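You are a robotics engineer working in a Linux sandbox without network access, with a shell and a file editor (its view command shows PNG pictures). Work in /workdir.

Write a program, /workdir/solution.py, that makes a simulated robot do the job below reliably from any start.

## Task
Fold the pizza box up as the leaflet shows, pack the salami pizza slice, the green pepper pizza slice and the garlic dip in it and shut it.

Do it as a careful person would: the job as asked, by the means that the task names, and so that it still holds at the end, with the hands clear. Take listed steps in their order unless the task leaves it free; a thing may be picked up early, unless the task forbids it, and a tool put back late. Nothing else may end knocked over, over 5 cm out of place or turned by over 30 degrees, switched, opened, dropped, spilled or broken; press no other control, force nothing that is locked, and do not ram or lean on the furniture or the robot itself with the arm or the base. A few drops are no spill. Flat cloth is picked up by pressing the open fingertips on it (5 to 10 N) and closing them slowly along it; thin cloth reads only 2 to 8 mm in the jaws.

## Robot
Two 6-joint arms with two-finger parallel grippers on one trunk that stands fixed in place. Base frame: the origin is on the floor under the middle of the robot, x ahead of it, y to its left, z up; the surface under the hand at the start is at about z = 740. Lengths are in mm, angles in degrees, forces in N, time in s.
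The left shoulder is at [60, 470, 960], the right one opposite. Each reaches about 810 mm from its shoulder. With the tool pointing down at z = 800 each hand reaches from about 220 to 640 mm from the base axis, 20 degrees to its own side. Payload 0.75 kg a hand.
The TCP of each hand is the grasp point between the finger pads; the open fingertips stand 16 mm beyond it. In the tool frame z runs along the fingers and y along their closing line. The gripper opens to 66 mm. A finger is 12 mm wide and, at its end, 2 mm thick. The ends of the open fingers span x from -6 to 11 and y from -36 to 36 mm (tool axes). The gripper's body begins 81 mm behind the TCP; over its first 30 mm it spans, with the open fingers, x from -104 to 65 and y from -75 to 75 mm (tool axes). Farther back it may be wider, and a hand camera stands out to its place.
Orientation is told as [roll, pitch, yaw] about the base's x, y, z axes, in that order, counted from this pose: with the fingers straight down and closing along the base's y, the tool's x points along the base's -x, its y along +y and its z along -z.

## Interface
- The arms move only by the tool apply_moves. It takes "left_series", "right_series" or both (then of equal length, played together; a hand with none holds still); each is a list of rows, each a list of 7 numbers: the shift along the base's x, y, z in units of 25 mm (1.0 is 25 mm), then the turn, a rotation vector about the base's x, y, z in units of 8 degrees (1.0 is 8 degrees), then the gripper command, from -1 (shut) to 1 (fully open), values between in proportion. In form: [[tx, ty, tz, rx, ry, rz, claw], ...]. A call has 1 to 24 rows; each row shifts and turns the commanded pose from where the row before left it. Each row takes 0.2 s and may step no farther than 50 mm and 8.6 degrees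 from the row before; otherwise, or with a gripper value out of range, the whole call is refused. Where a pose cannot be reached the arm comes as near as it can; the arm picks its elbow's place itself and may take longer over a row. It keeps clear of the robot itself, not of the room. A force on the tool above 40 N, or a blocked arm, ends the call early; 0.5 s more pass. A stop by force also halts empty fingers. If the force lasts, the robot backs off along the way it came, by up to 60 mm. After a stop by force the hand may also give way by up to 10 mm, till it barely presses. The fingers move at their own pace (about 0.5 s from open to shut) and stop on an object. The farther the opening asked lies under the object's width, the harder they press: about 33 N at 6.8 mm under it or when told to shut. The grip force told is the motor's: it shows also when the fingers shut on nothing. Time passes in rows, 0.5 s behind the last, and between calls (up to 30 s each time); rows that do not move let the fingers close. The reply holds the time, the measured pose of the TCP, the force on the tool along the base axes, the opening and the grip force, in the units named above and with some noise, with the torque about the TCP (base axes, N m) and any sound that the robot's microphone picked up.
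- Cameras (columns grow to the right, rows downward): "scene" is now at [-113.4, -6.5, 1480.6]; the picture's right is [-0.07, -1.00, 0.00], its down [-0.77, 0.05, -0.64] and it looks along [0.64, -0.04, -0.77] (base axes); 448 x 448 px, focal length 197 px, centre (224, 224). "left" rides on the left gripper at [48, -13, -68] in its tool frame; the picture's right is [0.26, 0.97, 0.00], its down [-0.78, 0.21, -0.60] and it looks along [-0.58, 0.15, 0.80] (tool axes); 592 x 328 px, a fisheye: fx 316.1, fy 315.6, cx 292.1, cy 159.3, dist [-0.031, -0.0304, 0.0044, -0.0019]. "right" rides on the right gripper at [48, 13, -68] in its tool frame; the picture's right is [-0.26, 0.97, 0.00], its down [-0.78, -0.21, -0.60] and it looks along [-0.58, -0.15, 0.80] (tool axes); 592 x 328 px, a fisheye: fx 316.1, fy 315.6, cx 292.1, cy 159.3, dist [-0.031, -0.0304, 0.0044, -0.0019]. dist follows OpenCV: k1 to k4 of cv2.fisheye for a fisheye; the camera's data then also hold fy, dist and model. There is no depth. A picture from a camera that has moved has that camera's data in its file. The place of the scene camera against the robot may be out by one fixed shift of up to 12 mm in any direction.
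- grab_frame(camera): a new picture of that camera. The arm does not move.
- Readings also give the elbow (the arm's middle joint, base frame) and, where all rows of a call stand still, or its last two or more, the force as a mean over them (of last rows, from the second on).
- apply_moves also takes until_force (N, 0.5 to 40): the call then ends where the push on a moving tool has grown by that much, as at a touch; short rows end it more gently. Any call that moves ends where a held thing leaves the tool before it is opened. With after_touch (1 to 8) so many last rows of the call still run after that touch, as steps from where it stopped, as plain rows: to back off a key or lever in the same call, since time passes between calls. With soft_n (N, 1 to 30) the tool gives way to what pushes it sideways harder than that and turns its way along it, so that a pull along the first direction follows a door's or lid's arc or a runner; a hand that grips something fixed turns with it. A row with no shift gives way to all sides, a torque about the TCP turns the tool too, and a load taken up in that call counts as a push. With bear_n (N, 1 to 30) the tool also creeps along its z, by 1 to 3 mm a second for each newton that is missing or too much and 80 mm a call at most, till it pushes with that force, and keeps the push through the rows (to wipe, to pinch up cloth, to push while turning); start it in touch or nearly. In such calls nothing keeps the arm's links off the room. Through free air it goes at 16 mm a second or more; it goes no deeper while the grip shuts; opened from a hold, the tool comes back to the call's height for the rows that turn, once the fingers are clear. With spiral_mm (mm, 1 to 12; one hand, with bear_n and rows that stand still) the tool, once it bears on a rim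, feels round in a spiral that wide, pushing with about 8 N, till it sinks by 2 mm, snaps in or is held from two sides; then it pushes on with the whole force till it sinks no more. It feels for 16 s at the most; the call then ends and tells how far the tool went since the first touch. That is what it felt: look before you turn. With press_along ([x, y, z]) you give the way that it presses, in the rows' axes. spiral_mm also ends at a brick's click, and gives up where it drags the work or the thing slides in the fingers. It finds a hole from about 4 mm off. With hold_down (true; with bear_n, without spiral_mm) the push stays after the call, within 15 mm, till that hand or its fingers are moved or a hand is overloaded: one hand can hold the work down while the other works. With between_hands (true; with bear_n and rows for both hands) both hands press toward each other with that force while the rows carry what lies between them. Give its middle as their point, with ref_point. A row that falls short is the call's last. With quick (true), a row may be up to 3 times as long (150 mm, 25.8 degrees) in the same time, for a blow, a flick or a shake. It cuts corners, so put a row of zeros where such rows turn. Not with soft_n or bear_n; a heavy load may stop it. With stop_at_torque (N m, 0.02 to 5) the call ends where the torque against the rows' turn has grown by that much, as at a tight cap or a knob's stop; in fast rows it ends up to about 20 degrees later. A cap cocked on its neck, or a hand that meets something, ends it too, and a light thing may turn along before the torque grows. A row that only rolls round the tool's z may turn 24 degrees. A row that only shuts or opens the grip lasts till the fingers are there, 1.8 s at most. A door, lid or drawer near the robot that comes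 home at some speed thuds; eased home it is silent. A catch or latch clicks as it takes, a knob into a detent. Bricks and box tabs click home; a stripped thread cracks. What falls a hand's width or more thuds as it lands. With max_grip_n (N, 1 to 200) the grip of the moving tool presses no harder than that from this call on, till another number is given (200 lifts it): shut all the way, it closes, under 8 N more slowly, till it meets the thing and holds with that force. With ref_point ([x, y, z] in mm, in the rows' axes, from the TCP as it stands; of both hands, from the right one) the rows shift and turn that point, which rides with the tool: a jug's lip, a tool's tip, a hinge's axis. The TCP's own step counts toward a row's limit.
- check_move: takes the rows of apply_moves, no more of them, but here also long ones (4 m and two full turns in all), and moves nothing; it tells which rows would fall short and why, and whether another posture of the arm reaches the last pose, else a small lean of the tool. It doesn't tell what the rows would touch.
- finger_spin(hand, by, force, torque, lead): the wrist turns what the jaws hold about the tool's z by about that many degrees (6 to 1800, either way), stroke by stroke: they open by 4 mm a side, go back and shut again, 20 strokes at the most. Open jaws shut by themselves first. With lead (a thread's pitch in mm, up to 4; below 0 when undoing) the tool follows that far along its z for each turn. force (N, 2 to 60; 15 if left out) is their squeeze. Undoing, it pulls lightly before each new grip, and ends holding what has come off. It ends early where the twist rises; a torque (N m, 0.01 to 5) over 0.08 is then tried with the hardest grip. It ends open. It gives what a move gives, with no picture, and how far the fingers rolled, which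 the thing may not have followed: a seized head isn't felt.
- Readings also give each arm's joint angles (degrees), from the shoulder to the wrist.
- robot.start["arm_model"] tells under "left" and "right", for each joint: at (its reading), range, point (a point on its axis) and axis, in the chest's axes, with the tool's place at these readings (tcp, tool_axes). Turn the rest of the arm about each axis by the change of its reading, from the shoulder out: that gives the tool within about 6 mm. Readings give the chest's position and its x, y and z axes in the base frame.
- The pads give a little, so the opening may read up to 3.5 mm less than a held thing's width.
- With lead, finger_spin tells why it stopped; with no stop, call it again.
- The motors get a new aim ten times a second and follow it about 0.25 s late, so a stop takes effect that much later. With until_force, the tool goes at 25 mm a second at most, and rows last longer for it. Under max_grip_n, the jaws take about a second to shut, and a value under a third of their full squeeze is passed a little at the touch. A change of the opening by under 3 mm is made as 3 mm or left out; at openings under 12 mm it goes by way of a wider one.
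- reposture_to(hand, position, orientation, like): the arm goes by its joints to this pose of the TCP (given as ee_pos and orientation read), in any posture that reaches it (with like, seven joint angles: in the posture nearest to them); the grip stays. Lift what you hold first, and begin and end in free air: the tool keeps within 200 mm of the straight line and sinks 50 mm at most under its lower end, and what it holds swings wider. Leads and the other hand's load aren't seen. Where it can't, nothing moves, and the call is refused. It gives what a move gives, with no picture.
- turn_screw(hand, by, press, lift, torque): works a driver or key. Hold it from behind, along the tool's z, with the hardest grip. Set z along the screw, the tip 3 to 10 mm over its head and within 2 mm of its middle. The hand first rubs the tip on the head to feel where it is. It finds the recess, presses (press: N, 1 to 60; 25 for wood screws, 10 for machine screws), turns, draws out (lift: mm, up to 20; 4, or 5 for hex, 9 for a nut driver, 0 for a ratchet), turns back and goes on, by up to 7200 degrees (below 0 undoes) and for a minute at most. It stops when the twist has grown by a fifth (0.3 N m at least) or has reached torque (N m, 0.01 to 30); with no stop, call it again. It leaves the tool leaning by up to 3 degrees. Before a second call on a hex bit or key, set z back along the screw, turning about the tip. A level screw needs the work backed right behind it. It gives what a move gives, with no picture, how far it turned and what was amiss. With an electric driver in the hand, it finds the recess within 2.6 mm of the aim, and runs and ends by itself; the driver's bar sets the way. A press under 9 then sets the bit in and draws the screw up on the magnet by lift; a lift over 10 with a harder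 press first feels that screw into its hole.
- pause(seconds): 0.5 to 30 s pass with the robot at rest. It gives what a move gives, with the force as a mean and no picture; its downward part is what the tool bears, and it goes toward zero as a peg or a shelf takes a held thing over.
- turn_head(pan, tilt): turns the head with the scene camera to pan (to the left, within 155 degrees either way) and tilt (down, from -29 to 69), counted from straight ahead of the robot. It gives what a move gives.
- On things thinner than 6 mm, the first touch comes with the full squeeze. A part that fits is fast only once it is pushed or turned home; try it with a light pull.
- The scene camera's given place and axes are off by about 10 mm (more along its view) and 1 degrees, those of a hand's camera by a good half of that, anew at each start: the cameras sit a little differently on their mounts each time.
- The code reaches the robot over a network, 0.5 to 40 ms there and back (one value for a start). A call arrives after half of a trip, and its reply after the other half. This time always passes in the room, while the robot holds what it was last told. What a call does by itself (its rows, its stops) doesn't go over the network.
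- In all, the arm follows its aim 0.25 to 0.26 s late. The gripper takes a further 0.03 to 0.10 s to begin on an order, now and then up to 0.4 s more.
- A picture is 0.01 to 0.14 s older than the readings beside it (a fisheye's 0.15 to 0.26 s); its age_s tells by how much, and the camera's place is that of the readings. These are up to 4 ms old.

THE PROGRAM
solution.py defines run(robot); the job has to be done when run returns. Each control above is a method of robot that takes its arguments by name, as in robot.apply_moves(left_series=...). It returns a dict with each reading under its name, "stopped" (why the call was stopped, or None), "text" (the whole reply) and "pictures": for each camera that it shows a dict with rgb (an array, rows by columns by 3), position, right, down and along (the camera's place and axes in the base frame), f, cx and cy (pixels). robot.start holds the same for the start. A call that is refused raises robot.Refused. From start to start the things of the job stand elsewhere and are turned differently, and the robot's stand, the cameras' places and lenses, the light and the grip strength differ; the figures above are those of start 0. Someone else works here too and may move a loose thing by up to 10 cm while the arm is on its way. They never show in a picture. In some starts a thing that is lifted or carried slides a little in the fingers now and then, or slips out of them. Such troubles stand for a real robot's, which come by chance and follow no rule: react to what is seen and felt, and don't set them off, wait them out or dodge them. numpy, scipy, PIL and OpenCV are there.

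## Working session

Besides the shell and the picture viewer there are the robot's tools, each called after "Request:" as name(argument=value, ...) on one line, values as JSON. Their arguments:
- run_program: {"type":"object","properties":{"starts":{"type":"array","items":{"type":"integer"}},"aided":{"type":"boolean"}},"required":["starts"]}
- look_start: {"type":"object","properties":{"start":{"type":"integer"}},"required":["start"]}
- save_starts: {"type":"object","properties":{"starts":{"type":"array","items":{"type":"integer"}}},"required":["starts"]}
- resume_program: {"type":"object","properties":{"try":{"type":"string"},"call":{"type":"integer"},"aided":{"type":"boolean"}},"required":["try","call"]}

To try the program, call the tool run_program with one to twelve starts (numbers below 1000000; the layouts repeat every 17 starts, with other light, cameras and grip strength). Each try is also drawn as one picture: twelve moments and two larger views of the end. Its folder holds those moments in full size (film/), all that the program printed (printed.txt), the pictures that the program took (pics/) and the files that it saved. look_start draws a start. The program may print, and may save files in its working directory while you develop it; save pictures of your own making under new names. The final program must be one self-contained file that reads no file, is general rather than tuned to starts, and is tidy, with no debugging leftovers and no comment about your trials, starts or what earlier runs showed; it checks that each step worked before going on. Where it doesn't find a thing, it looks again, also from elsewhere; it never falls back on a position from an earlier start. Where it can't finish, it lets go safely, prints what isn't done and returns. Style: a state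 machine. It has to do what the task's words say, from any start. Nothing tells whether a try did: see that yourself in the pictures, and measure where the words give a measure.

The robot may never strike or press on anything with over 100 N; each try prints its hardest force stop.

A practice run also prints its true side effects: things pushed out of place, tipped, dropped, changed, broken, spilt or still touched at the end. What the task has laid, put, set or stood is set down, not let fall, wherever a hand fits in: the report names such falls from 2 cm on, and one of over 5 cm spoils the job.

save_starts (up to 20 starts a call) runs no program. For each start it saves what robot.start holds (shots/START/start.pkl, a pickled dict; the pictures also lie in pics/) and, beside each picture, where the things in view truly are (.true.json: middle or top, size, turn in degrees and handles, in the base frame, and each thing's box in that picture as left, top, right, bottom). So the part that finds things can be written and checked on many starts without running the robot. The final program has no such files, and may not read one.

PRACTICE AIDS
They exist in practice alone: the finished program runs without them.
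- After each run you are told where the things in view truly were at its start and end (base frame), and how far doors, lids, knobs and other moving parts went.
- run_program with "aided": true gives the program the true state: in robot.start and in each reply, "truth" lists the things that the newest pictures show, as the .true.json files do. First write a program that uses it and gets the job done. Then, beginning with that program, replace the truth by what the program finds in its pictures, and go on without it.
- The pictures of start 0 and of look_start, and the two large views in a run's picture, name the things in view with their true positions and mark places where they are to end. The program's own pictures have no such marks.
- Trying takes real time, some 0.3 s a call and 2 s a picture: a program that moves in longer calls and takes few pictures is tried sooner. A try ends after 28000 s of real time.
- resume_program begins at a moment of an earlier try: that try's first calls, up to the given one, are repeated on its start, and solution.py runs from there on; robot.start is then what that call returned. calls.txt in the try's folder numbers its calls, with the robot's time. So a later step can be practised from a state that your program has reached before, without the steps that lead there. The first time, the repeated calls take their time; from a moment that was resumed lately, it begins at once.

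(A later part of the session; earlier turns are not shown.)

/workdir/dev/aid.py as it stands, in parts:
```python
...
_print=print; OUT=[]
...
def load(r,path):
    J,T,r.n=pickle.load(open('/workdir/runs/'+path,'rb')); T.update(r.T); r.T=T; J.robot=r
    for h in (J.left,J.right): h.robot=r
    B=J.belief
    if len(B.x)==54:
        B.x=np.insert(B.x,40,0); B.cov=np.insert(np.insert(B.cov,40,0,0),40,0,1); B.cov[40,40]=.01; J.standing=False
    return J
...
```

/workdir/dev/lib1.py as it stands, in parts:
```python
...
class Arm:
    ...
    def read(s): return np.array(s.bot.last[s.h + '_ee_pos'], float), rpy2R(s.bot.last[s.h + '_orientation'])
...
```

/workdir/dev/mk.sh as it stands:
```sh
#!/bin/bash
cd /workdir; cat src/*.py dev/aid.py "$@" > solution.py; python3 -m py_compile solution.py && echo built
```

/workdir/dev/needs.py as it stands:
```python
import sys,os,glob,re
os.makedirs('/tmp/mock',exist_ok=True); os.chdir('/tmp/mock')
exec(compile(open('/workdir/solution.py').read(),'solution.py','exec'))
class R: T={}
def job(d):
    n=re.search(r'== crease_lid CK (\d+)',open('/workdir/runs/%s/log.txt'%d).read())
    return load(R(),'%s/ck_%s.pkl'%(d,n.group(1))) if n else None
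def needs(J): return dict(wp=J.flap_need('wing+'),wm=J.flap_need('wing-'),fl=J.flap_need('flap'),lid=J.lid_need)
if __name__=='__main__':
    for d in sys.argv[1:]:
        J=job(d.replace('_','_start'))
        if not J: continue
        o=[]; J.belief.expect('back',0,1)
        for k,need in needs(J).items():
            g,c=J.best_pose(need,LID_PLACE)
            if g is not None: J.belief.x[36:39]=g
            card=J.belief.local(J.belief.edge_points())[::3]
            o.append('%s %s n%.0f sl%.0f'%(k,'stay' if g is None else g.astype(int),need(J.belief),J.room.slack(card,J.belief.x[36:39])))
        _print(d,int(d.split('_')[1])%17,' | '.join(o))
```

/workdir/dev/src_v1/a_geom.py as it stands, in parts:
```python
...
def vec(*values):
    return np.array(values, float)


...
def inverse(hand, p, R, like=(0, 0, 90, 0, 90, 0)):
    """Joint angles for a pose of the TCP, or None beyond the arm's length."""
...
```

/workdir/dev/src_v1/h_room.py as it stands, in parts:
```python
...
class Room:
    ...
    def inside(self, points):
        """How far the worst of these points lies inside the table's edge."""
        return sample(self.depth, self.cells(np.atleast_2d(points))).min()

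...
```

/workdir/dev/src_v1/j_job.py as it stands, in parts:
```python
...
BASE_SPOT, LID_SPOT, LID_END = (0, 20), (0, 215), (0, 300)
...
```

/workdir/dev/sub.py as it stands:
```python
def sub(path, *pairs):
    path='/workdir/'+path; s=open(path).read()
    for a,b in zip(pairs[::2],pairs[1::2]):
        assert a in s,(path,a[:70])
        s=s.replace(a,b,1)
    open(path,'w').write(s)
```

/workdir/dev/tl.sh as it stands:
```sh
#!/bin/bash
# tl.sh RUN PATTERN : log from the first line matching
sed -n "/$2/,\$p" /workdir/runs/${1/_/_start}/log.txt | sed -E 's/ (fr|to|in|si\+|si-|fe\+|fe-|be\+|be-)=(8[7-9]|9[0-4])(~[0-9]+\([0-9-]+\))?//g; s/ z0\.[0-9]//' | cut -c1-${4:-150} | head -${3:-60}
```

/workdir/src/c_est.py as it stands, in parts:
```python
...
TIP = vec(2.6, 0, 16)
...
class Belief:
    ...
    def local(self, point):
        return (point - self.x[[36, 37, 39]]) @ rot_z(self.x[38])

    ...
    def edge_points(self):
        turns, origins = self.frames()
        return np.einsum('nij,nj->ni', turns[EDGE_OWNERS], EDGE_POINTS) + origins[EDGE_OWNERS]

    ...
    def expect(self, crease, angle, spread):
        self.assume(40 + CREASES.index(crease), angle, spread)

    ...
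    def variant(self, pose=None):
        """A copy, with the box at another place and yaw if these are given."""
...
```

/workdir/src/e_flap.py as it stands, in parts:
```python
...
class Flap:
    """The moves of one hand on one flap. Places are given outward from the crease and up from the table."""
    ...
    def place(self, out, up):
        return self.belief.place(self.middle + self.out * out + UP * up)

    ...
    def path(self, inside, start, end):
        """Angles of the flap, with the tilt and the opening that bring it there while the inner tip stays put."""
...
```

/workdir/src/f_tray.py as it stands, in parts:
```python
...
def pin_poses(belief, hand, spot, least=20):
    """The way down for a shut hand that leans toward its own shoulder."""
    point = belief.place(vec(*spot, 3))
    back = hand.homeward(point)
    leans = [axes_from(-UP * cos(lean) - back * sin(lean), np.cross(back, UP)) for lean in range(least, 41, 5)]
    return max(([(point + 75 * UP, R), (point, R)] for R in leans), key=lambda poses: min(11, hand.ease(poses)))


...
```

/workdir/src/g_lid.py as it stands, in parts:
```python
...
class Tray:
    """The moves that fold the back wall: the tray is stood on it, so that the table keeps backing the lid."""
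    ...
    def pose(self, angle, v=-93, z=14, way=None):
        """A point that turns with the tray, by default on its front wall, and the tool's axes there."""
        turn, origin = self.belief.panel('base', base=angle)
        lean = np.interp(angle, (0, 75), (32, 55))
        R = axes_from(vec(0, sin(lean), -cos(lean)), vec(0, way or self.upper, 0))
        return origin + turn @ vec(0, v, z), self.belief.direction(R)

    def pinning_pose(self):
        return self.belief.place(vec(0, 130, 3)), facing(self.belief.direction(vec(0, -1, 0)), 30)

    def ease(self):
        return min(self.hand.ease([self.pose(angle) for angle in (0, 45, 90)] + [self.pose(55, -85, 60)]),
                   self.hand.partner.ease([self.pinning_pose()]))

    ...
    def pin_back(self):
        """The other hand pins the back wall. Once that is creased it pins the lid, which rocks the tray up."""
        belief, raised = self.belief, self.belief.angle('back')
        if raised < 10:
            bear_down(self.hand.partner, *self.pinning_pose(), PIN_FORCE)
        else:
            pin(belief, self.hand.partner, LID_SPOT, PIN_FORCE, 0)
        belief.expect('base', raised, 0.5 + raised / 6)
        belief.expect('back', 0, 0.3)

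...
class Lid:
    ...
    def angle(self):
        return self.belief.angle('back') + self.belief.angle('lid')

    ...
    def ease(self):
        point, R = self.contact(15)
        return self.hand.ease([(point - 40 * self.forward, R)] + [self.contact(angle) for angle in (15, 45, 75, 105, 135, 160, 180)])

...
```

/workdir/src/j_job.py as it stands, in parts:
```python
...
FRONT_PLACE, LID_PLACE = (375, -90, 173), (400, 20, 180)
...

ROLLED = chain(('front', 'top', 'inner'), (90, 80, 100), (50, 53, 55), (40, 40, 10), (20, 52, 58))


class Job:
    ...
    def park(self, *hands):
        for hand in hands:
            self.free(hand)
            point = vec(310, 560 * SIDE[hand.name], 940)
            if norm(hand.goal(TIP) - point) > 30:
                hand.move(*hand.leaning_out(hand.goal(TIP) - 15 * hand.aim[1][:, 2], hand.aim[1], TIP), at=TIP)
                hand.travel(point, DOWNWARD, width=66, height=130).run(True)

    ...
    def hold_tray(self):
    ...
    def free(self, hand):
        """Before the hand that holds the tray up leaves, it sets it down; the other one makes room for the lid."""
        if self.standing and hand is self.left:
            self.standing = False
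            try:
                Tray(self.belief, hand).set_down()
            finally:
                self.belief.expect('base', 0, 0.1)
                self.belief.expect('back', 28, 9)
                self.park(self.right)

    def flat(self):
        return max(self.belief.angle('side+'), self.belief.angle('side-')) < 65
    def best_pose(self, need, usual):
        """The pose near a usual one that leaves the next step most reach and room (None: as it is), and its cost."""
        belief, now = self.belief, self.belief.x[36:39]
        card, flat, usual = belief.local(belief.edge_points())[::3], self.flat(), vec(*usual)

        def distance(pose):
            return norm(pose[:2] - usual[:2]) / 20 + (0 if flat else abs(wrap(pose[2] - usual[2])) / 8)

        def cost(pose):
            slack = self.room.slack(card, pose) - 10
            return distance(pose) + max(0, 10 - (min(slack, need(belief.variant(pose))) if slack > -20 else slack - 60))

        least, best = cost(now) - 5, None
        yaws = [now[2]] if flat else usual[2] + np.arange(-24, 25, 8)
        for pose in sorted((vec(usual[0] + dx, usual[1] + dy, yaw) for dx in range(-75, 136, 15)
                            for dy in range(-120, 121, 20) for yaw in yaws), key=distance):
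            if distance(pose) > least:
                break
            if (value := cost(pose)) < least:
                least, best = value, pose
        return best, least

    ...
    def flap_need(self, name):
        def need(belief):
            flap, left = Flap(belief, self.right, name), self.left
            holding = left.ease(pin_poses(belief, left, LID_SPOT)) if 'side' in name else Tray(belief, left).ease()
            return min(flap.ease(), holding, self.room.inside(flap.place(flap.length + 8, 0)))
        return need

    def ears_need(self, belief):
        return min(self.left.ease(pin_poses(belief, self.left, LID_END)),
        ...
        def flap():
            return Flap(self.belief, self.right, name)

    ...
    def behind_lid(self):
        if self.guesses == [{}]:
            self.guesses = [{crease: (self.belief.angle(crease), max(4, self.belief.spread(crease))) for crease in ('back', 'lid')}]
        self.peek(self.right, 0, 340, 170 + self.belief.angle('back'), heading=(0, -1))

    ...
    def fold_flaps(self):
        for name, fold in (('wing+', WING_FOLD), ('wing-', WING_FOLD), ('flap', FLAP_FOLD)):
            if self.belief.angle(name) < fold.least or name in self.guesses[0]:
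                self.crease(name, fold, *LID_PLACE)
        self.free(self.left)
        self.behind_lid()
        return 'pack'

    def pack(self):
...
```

```bash
cd /workdir && dev/tl.sh 080_68 RESUME 140 130 | grep -v " edge \| t-0 \| more \| over \|wing. held\|flap held\| pinch "
```

```text
RESUME 074_start68/ck_356.pkl 0.5
== fold_back CK 356 t=717 437,-53,741 y172 t0
 #359 look r n99 1.00 s1.4 at 436,-55,172 off 2,0,-0.1 
 #367 look r n103 1.00 s0.7 at 459,-42,187 off 0,1,0.1 
 #370 look r n155 0.99 s1.8 at 459,-45,187 off -0,-2,-0.0 ba=2~1(-0) li=-1~2(0)
 #376 look l n133 1.00 s1.8 at 458,-43,187 off -1,-0,-0.1 
  #381 stood p6,107,186 F6,-7,10 w33/4 470,-134,833 y-174 t89 ba=89
  #382 held p6,59,184 F-4,-1,23 w34/8 467,-111,830 y-174 t74 ba=74
 #387 look r n68 1.00 s1.1 at 458,-45,187 off -9,66,0.7 ba=75~1(-99) ba=0~0(74)
== fold_flaps CK 387 t=781 467,-111,830 y-174 t74 ba=74
== crease wing+ CK 387 t=781 467,-111,830 y-174 t74 ba=74
  #390 sprung p3,-76,112 F-5,6,-3 w16/0 461,-55,783 y-174 t27 ba=27
  #391 risen p1,196,148 F-1,-0,-4 w0/19 459,-44,741 y-174 t0 ba=24
  #393 down p2,-83,90 F1,-0,-3 w0/26 459,-44,741 y-174 t0 ba=24
 #398 look r n92 0.98 s0.8 at 459,-45,186 off 0,-1,0.4 
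 #409 look r n98 0.99 s0.6 at 460,-42,187 off -1,0,0.3 
 #412 look r n142 0.99 s1.3 at 460,-44,187 off -1,-2,0.4 ba=25~1(24) li=-1~1(-1)
 #417 look l n129 1.00 s1.8 at 460,-42,187 off -1,5,0.2 ba=0~0(22)
  #419 stood p2,106,186 F6,-9,9 w34/3 472,-135,834 y-173 t92 ba=91
  #420 held p2,59,183 F-6,2,23 w35/8 469,-111,831 y-173 t77 ba=77
 #424 look r n78 0.99 s1.0 at 461,-42,187 off -8,69,-0.2 z-0.0 ba=0~0(77)
  #429 wing+ top i-18,4 o17,36 F21,14 w48/12 a64
 #433 look r n79 1.00 s0.9 at 461,-42,187 off -9,69,0.3 z-0.0 ba=0~0(77) wi+=27~2(31)
  #440 wing+ top132/42/19 i-24,3 o-13,13 F22,14 w15/0 a138
 #444 look r n61 1.00 s0.4 at 461,-42,187 off -9,69,0.2 z-0.0 ba=0~0(76) wi+=73~1(73)
 #453 look r n44 1.00 s0.8 at 460,-43,187 off -10,68,0.3 z-0.0 wi+=92~1(91)
== crease wing- CK 453 t=921 470,-111,830 y-173 t76 wi+=91
  #456 sprung p-2,-77,114 F-6,6,-2 w16/0 462,-55,788 y-173 t30 ba=30 wi+=91
  #457 risen p1,198,148 F-1,0,-4 w0/17 461,-42,741 y-173 t0 wi+=91
  #459 down p-3,-83,92 F-0,0,-3 w0/24 461,-42,741 y-173 t0 wi+=91
 #464 look r n97 1.00 s0.5 at 460,-43,187 off -1,-1,0.3 z-0.0 
 #476 look r n59 1.00 s0.6 at 418,20,179 off 1,-1,-0.6 z-0.0 
 #479 look r n102 1.00 s1.1 at 417,18,180 off -0,-3,-0.1 z-0.0 ba=27~1(26) li=-2~2(-2)
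 #484 look l n100 1.00 s2.6 at 417,21,180 off 0,8,-0.4 z-0.0 ba=0~0(24)
  #487 stood p4,106,187 F7,-6,11 w33/4 417,-70,833 y180 t90 ba=90 wi+=91
  #488 held p4,60,184 F-3,-2,25 w35/9 417,-48,830 y180 t75 ba=75 wi+=91
 #492 look r n52 0.96 s0.7 at 419,20,180 off 2,68,-0.5 z-0.0 ba=0~0(76)
  #497 wing- top i-20,3 o13,33 F19,11 w44/8 a55
 #501 look r n44 1.00 s1.8 at 421,21,175 off 6,69,0.9 z-0.1 ba=0~0(76) wi-=20~5(25)
 #504 look r n35 0.92 s1.1 at 421,19,175 off 6,67,0.6 z-0.0 
  #512 wing- top131/42/19 i-23,3 o-12,12 F22,8 w14/0 a134
 #516 look r n44 0.94 s0.9 at 423,18,174 off 8,66,0.3 z-0.0 ba=0~0(76) wi-=71~2(70)
 #525 look r n36 1.00 s1.3 at 423,18,174 off 8,66,0.5 z-0.0 wi-=90~2(91)
== crease flap CK 525 t=1064 415,-48,830 y173 t76 wi+=91 wi-=91
 #528 look r n43 1.00 s0.9 at 423,18,173 off 8,66,0.5 z-0.1 
  #533 flap top i-18,5 o18,38 F24,11 w48/10 a65
 #537 look r n41 1.00 s0.7 at 424,19,173 off 9,67,0.4 z-0.2 fl=31~2(30)
  #542 flap top132/42/20 i-26,4 o-15,15 F23,8 w15/0 a139
 #546 look r n42 1.00 s0.7 at 424,19,174 off 8,67,0.6 z-0.2 fl=73~1(73)
 #554 look r n43 1.00 s0.5 at 424,18,173 off 8,66,0.4 z-0.2 ba=0~0(76) fl=84~1(83)
  #557 sprung p-1,-78,112 F-7,3,-2 w16/0 422,8,788 y173 t30 ba=30 fl=83 wi+=91 wi-=91
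  #558 risen p2,197,147 F0,0,-4 w0/17 424,21,741 y173 t0 ba=28 fl=83 wi+=91 wi-=91
  #560 down p2,-83,91 F1,0,-4 w0/23 424,21,741 y173 t0 ba=28 fl=83 wi+=91 wi-=91
 #564 look r n121 1.00 s0.6 at 423,18,174 off -1,-3,0.5 z-0.2 ba=26~2(28) li=1~2(-1)
== pack CK 564 t=1141 424,21,741 y173 t0 fl=83 wi+=91
END t=1141 real=560 424,21,741 y173 t0 fl=83 wi+=91
```

```bash
cd /workdir && cat > /tmp/q.py <<'EOF'
import sys; sys.argv=['x']
exec(open('/workdir/dev/needs.py').read().replace("__name__=='__main__'","False"))
J=load(R(),'080_start68/ck_387.pkl'); B=J.belief
def js(h,poses):
    for p,R in poses:
        q=inverse(h,p-R@TIP,R,(0,0,90,0,90,0)); _print('   ',h,p.round(),None if q is None else q.round())
f=Flap(B,J.right,'wing+'); t=Tray(B,J.left)
_print(B.x[36:39],f.ease(),t.ease(),t.upper,J.room.inside(f.place(48,0)),J.best_pose(J.flap_need('wing+'),LID_PLACE))
js('left',[t.pose(a) for a in (0,45,90)]+[t.pose(55,-85,60)])
EOF
python3 /tmp/q.py
```

```text
[458.3 -45.1 186.7] 9.55466184536715 6.259107272216227 -1 -0.95466393 (array([460., -40., 188.]), np.float64(7.811303300900329))
    left [447.  47. 756.] [39. 45. 84. 42. 34. 14.]
    left [455. -16. 882.] [41. 38. 77. 50. 39. 15.]
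    left [ 471. -150.  926.] [49. 62. 28. 39. 48. 40.]
    left [463. -84. 921.] [45. 46. 56. 42. 44. 30.]
```

```bash
cd /workdir && cat > /tmp/q.py <<'EOF'
import sys; sys.argv=['x']
exec(open('/workdir/dev/needs.py').read().replace("__name__=='__main__'","False"))
J=job('074_start68'); J.belief.expect('back',0,1)
card=J.belief.local(J.belief.edge_points())[::3]
res=[]
for x in range(415,490,5):
  for y in range(-80,1,20):
    for yaw in range(184,201,4):
        B=J.belief.variant(vec(x,y,yaw))
        f=Flap(B,J.right,'wing+'); ins=J.room.inside(f.place(48,0))
        if not 10<ins<24: continue
        t=Tray(B,J.left)
        v=[ins,f.ease(),t.ease(),J.right.ease([t.pinning_pose()])]
        res.append((min(v),x,y,yaw,np.round(v)))
res.sort(key=lambda r:-r[0])
for r in res[:12]: _print(r[1:])
t=Tray(J.belief.variant(vec(440,-40,196)),J.left); p,R_=t.pinning_pose(); _print(inverse('right',p-R_@TIP,R_))
EOF
python3 /tmp/q.py; sed -n 1,40p src/h_room.py
```

```text
(425, -60, 196, array([11.,  9.,  9., 24.]))
(445, -60, 192, array([13.,  8.,  8., 24.]))
(430, -60, 196, array([16.,  8., 10., 24.]))
(425, -80, 196, array([11., 10.,  7., 25.]))
(425, -40, 196, array([11.,  7.,  9., 23.]))
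(445, -40, 192, array([13.,  7., 14., 23.]))
(435, -60, 196, array([21.,  6., 11., 23.]))
(465, -40, 188, array([15.,  6.,  6., 23.]))
(450, -60, 192, array([18.,  7.,  6., 24.]))
(415, -80, 200, array([20.,  9.,  6., 24.]))
(430, -40, 196, array([16.,  6.,  9., 23.]))
(450, -40, 192, array([18.,  5., 12., 22.]))
[24.1 46.7 83.5 38.8 52.3 73.1]


# ---------------------------------------------------------------- the table

class Room:
    """A map from the scene camera: where the table is and what stands on it."""

    CELL, CORNER, SHAPE = 5.0, vec(100, -1000), (400, 220)
    STAND = 125

    def __init__(self, view):
        self.offset = np.zeros(2)
        colour = np.dstack([self.from_above(view, view.colour[..., k]) for k in range(3)])
        tint = colour / (colour.sum(2, keepdims=True) + 1)
        green = (tint[..., 1] > tint[..., 0] + 0.05) & (tint[..., 1] > tint[..., 2] + 0.02) & (colour[..., 1] > 50)
        if green.any():
            green &= np.linalg.norm(tint - np.median(tint[green], 0), axis=2) < 0.06
        green = green.astype(np.uint8)
        _, labels, stats, _ = cv2.connectedComponentsWithStats(self.opened(green, 3))
        patches = (labels > 0) & (stats[labels, cv2.CC_STAT_AREA] > 2000)
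        if not patches.any():
            raise Trouble('the table is not in view')
        hull = cv2.convexHull(cv2.findNonZero(patches.astype(np.uint8)))
        self.top = cv2.fillConvexPoly(np.zeros(self.SHAPE, np.uint8), hull, 1)
        self.taken = self.top * (1 - green)
        self.depth = self.distances(self.top) - self.distances(1 - self.top)
        self.gaps = self.board = None

    def cells(self, points):
        return (points[..., :2] - self.offset - self.CORNER) / self.CELL

    def from_above(self, view, image):
        x, y = np.meshgrid(np.arange(self.SHAPE[1]) + 0.5, np.arange(self.SHAPE[0]) + 0.5)
        xy = np.stack([x, y], -1) * self.CELL + self.CORNER
        return sample(image, view.project(np.dstack([xy, np.full(self.SHAPE, TABLE)])))

    def distances(self, mask):
        return cv2.distanceTransform(mask, cv2.DIST_L2, 5) * self.CELL

    @staticmethod
```

```bash
cd /workdir && python3 - <<'EOF'
import sys; sys.path.insert(0,'/workdir/dev')
from sub import sub
sub('src/j_job.py','''            flap, left = Flap(belief, self.right, name), self.left
            holding = left.ease(pin_poses(belief, left, LID_SPOT)) if 'side' in name else Tray(belief, left).ease()
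            return min(flap.ease(), holding, self.room.inside(flap.place(flap.length + 8, 0)))
''','''            flap, left = Flap(belief, self.right, name), self.left
            table = self.room.inside(flap.place(flap.length + 8, 0))
            if 'side' in name:
                return min(flap.ease(), table, left.ease(pin_poses(belief, left, LID_SPOT)))
            return min(flap.ease(), table - 5, Tray(belief, left).ease())
''','least, best = cost(now) - 5, None','least, best = cost(now) - (7 if self.standing else 5), None')
EOF
dev/mk.sh; python3 dev/needs.py 074_68 074_69 074_79 074_85 074_96 074_71 074_73 074_74 074_76 074_78; cat dev/brief.py
```

```text
built
074_68 0 wp [430 -60 196] n8 sl45 | wm [415  20 180] n11 sl29 | fl stay n19 sl29 | lid stay n17 sl29
074_69 1 wp [430 -60 196] n8 sl40 | wm [415  20 180] n11 sl23 | fl stay n19 sl23 | lid stay n17 sl23
074_79 11 wp [430 -60 196] n8 sl41 | wm [415  20 180] n11 sl26 | fl stay n19 sl26 | lid stay n17 sl26
074_85 0 wp [430 -60 196] n8 sl39 | wm [415  20 180] n11 sl21 | fl stay n19 sl21 | lid stay n17 sl21
074_96 11 wp [430 -60 196] n8 sl37 | wm [415  20 180] n11 sl27 | fl stay n19 sl27 | lid stay n17 sl27
074_71 3 wp [400  20 180] n17 sl93 | wm stay n11 sl93 | fl stay n19 sl93 | lid stay n19 sl93
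074_73 5 wp [400  20 180] n17 sl96 | wm stay n11 sl96 | fl stay n19 sl96 | lid stay n19 sl96
074_74 6 wp [400  20 180] n13 sl72 | wm stay n11 sl72 | fl stay n19 sl72 | lid stay n19 sl72
074_76 8 wp [400  20 180] n17 sl92 | wm stay n11 sl92 | fl stay n19 sl92 | lid stay n19 sl92
074_78 10 wp [415  20 180] n14 sl67 | wm stay n11 sl67 | fl stay n19 sl67 | lid stay n17 sl67
import sys,glob,re
for d in sorted(glob.glob('/workdir/runs/%s_start*'%sys.argv[1])):
    out=[]; 
    for l in open(d+'/log.txt'):
        w=l.split()
        if not w: continue
        if l.startswith('=='):
            k=w.index('CK'); out.append('[%s@%s]'%(w[k-1].replace('fold_','').replace('_front',''),w[k+1]))
        elif l.startswith('  #'):
            if len(w)>2 and w[2].startswith('top'): out.append(('c' if w[2]=='top' else 's')+w[-1][1:])
            elif len(w)>2 and w[2]=='held' and w[-1][0]=='a': out.append('p'+w[-1][1:])
        elif l.startswith(' #'):
            if w[1]=='look' and float(w[4])<0.85: out.append('?%s:%s,%s'%(w[0],w[3],w[4]))
        elif 'heard' in l: out.append('<%s>'%' '.join(w[2:]))
        elif 'STOP' in l: out.append('STOP%s(%s)'%(w[0],'force' if 'force' in l else 'left' if 'left the' in l else l[20:70]))
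        else: out.append('{%s}'%l.strip()[:int(sys.argv[2]) if len(sys.argv)>2 else 110])
    print(d[-10:],' '.join(out))
```

```bash
cd /workdir && python3 - <<'EOF'
import sys; sys.path.insert(0,'/workdir/dev')
from sub import sub
sub('src/j_job.py','''                self.belief.expect('back', 28, 9)
                self.park(self.right)
''','''                self.belief.expect('back', 28, 9)
                self.guesses = [{**guess, **rest} for rest in RESTING for guess in self.guesses]
                self.park(self.right)
''','''(40, 40, 10), (20, 52, 58))
''','''(40, 40, 10), (20, 52, 58))
RESTING = [{'back': (28, 9)}, {'base': (32, 9), 'back': (0, 0.3)}]
''','''        self.free(self.left)
        self.behind_lid()
        return 'pack'
''','''        if self.belief.angle('base') > 10:
            self.hold_tray()
            self.free(self.left)
        self.behind_lid()
        return 'pack' if self.belief.angle('base') < 10 else 'fold_flaps'
''')
sub('src/g_lid.py',"belief, raised = self.belief, self.belief.angle('back')","belief, raised = self.belief, self.belief.angle('back') + self.belief.angle('base')")
EOF
dev/mk.sh
```

```text
built
```

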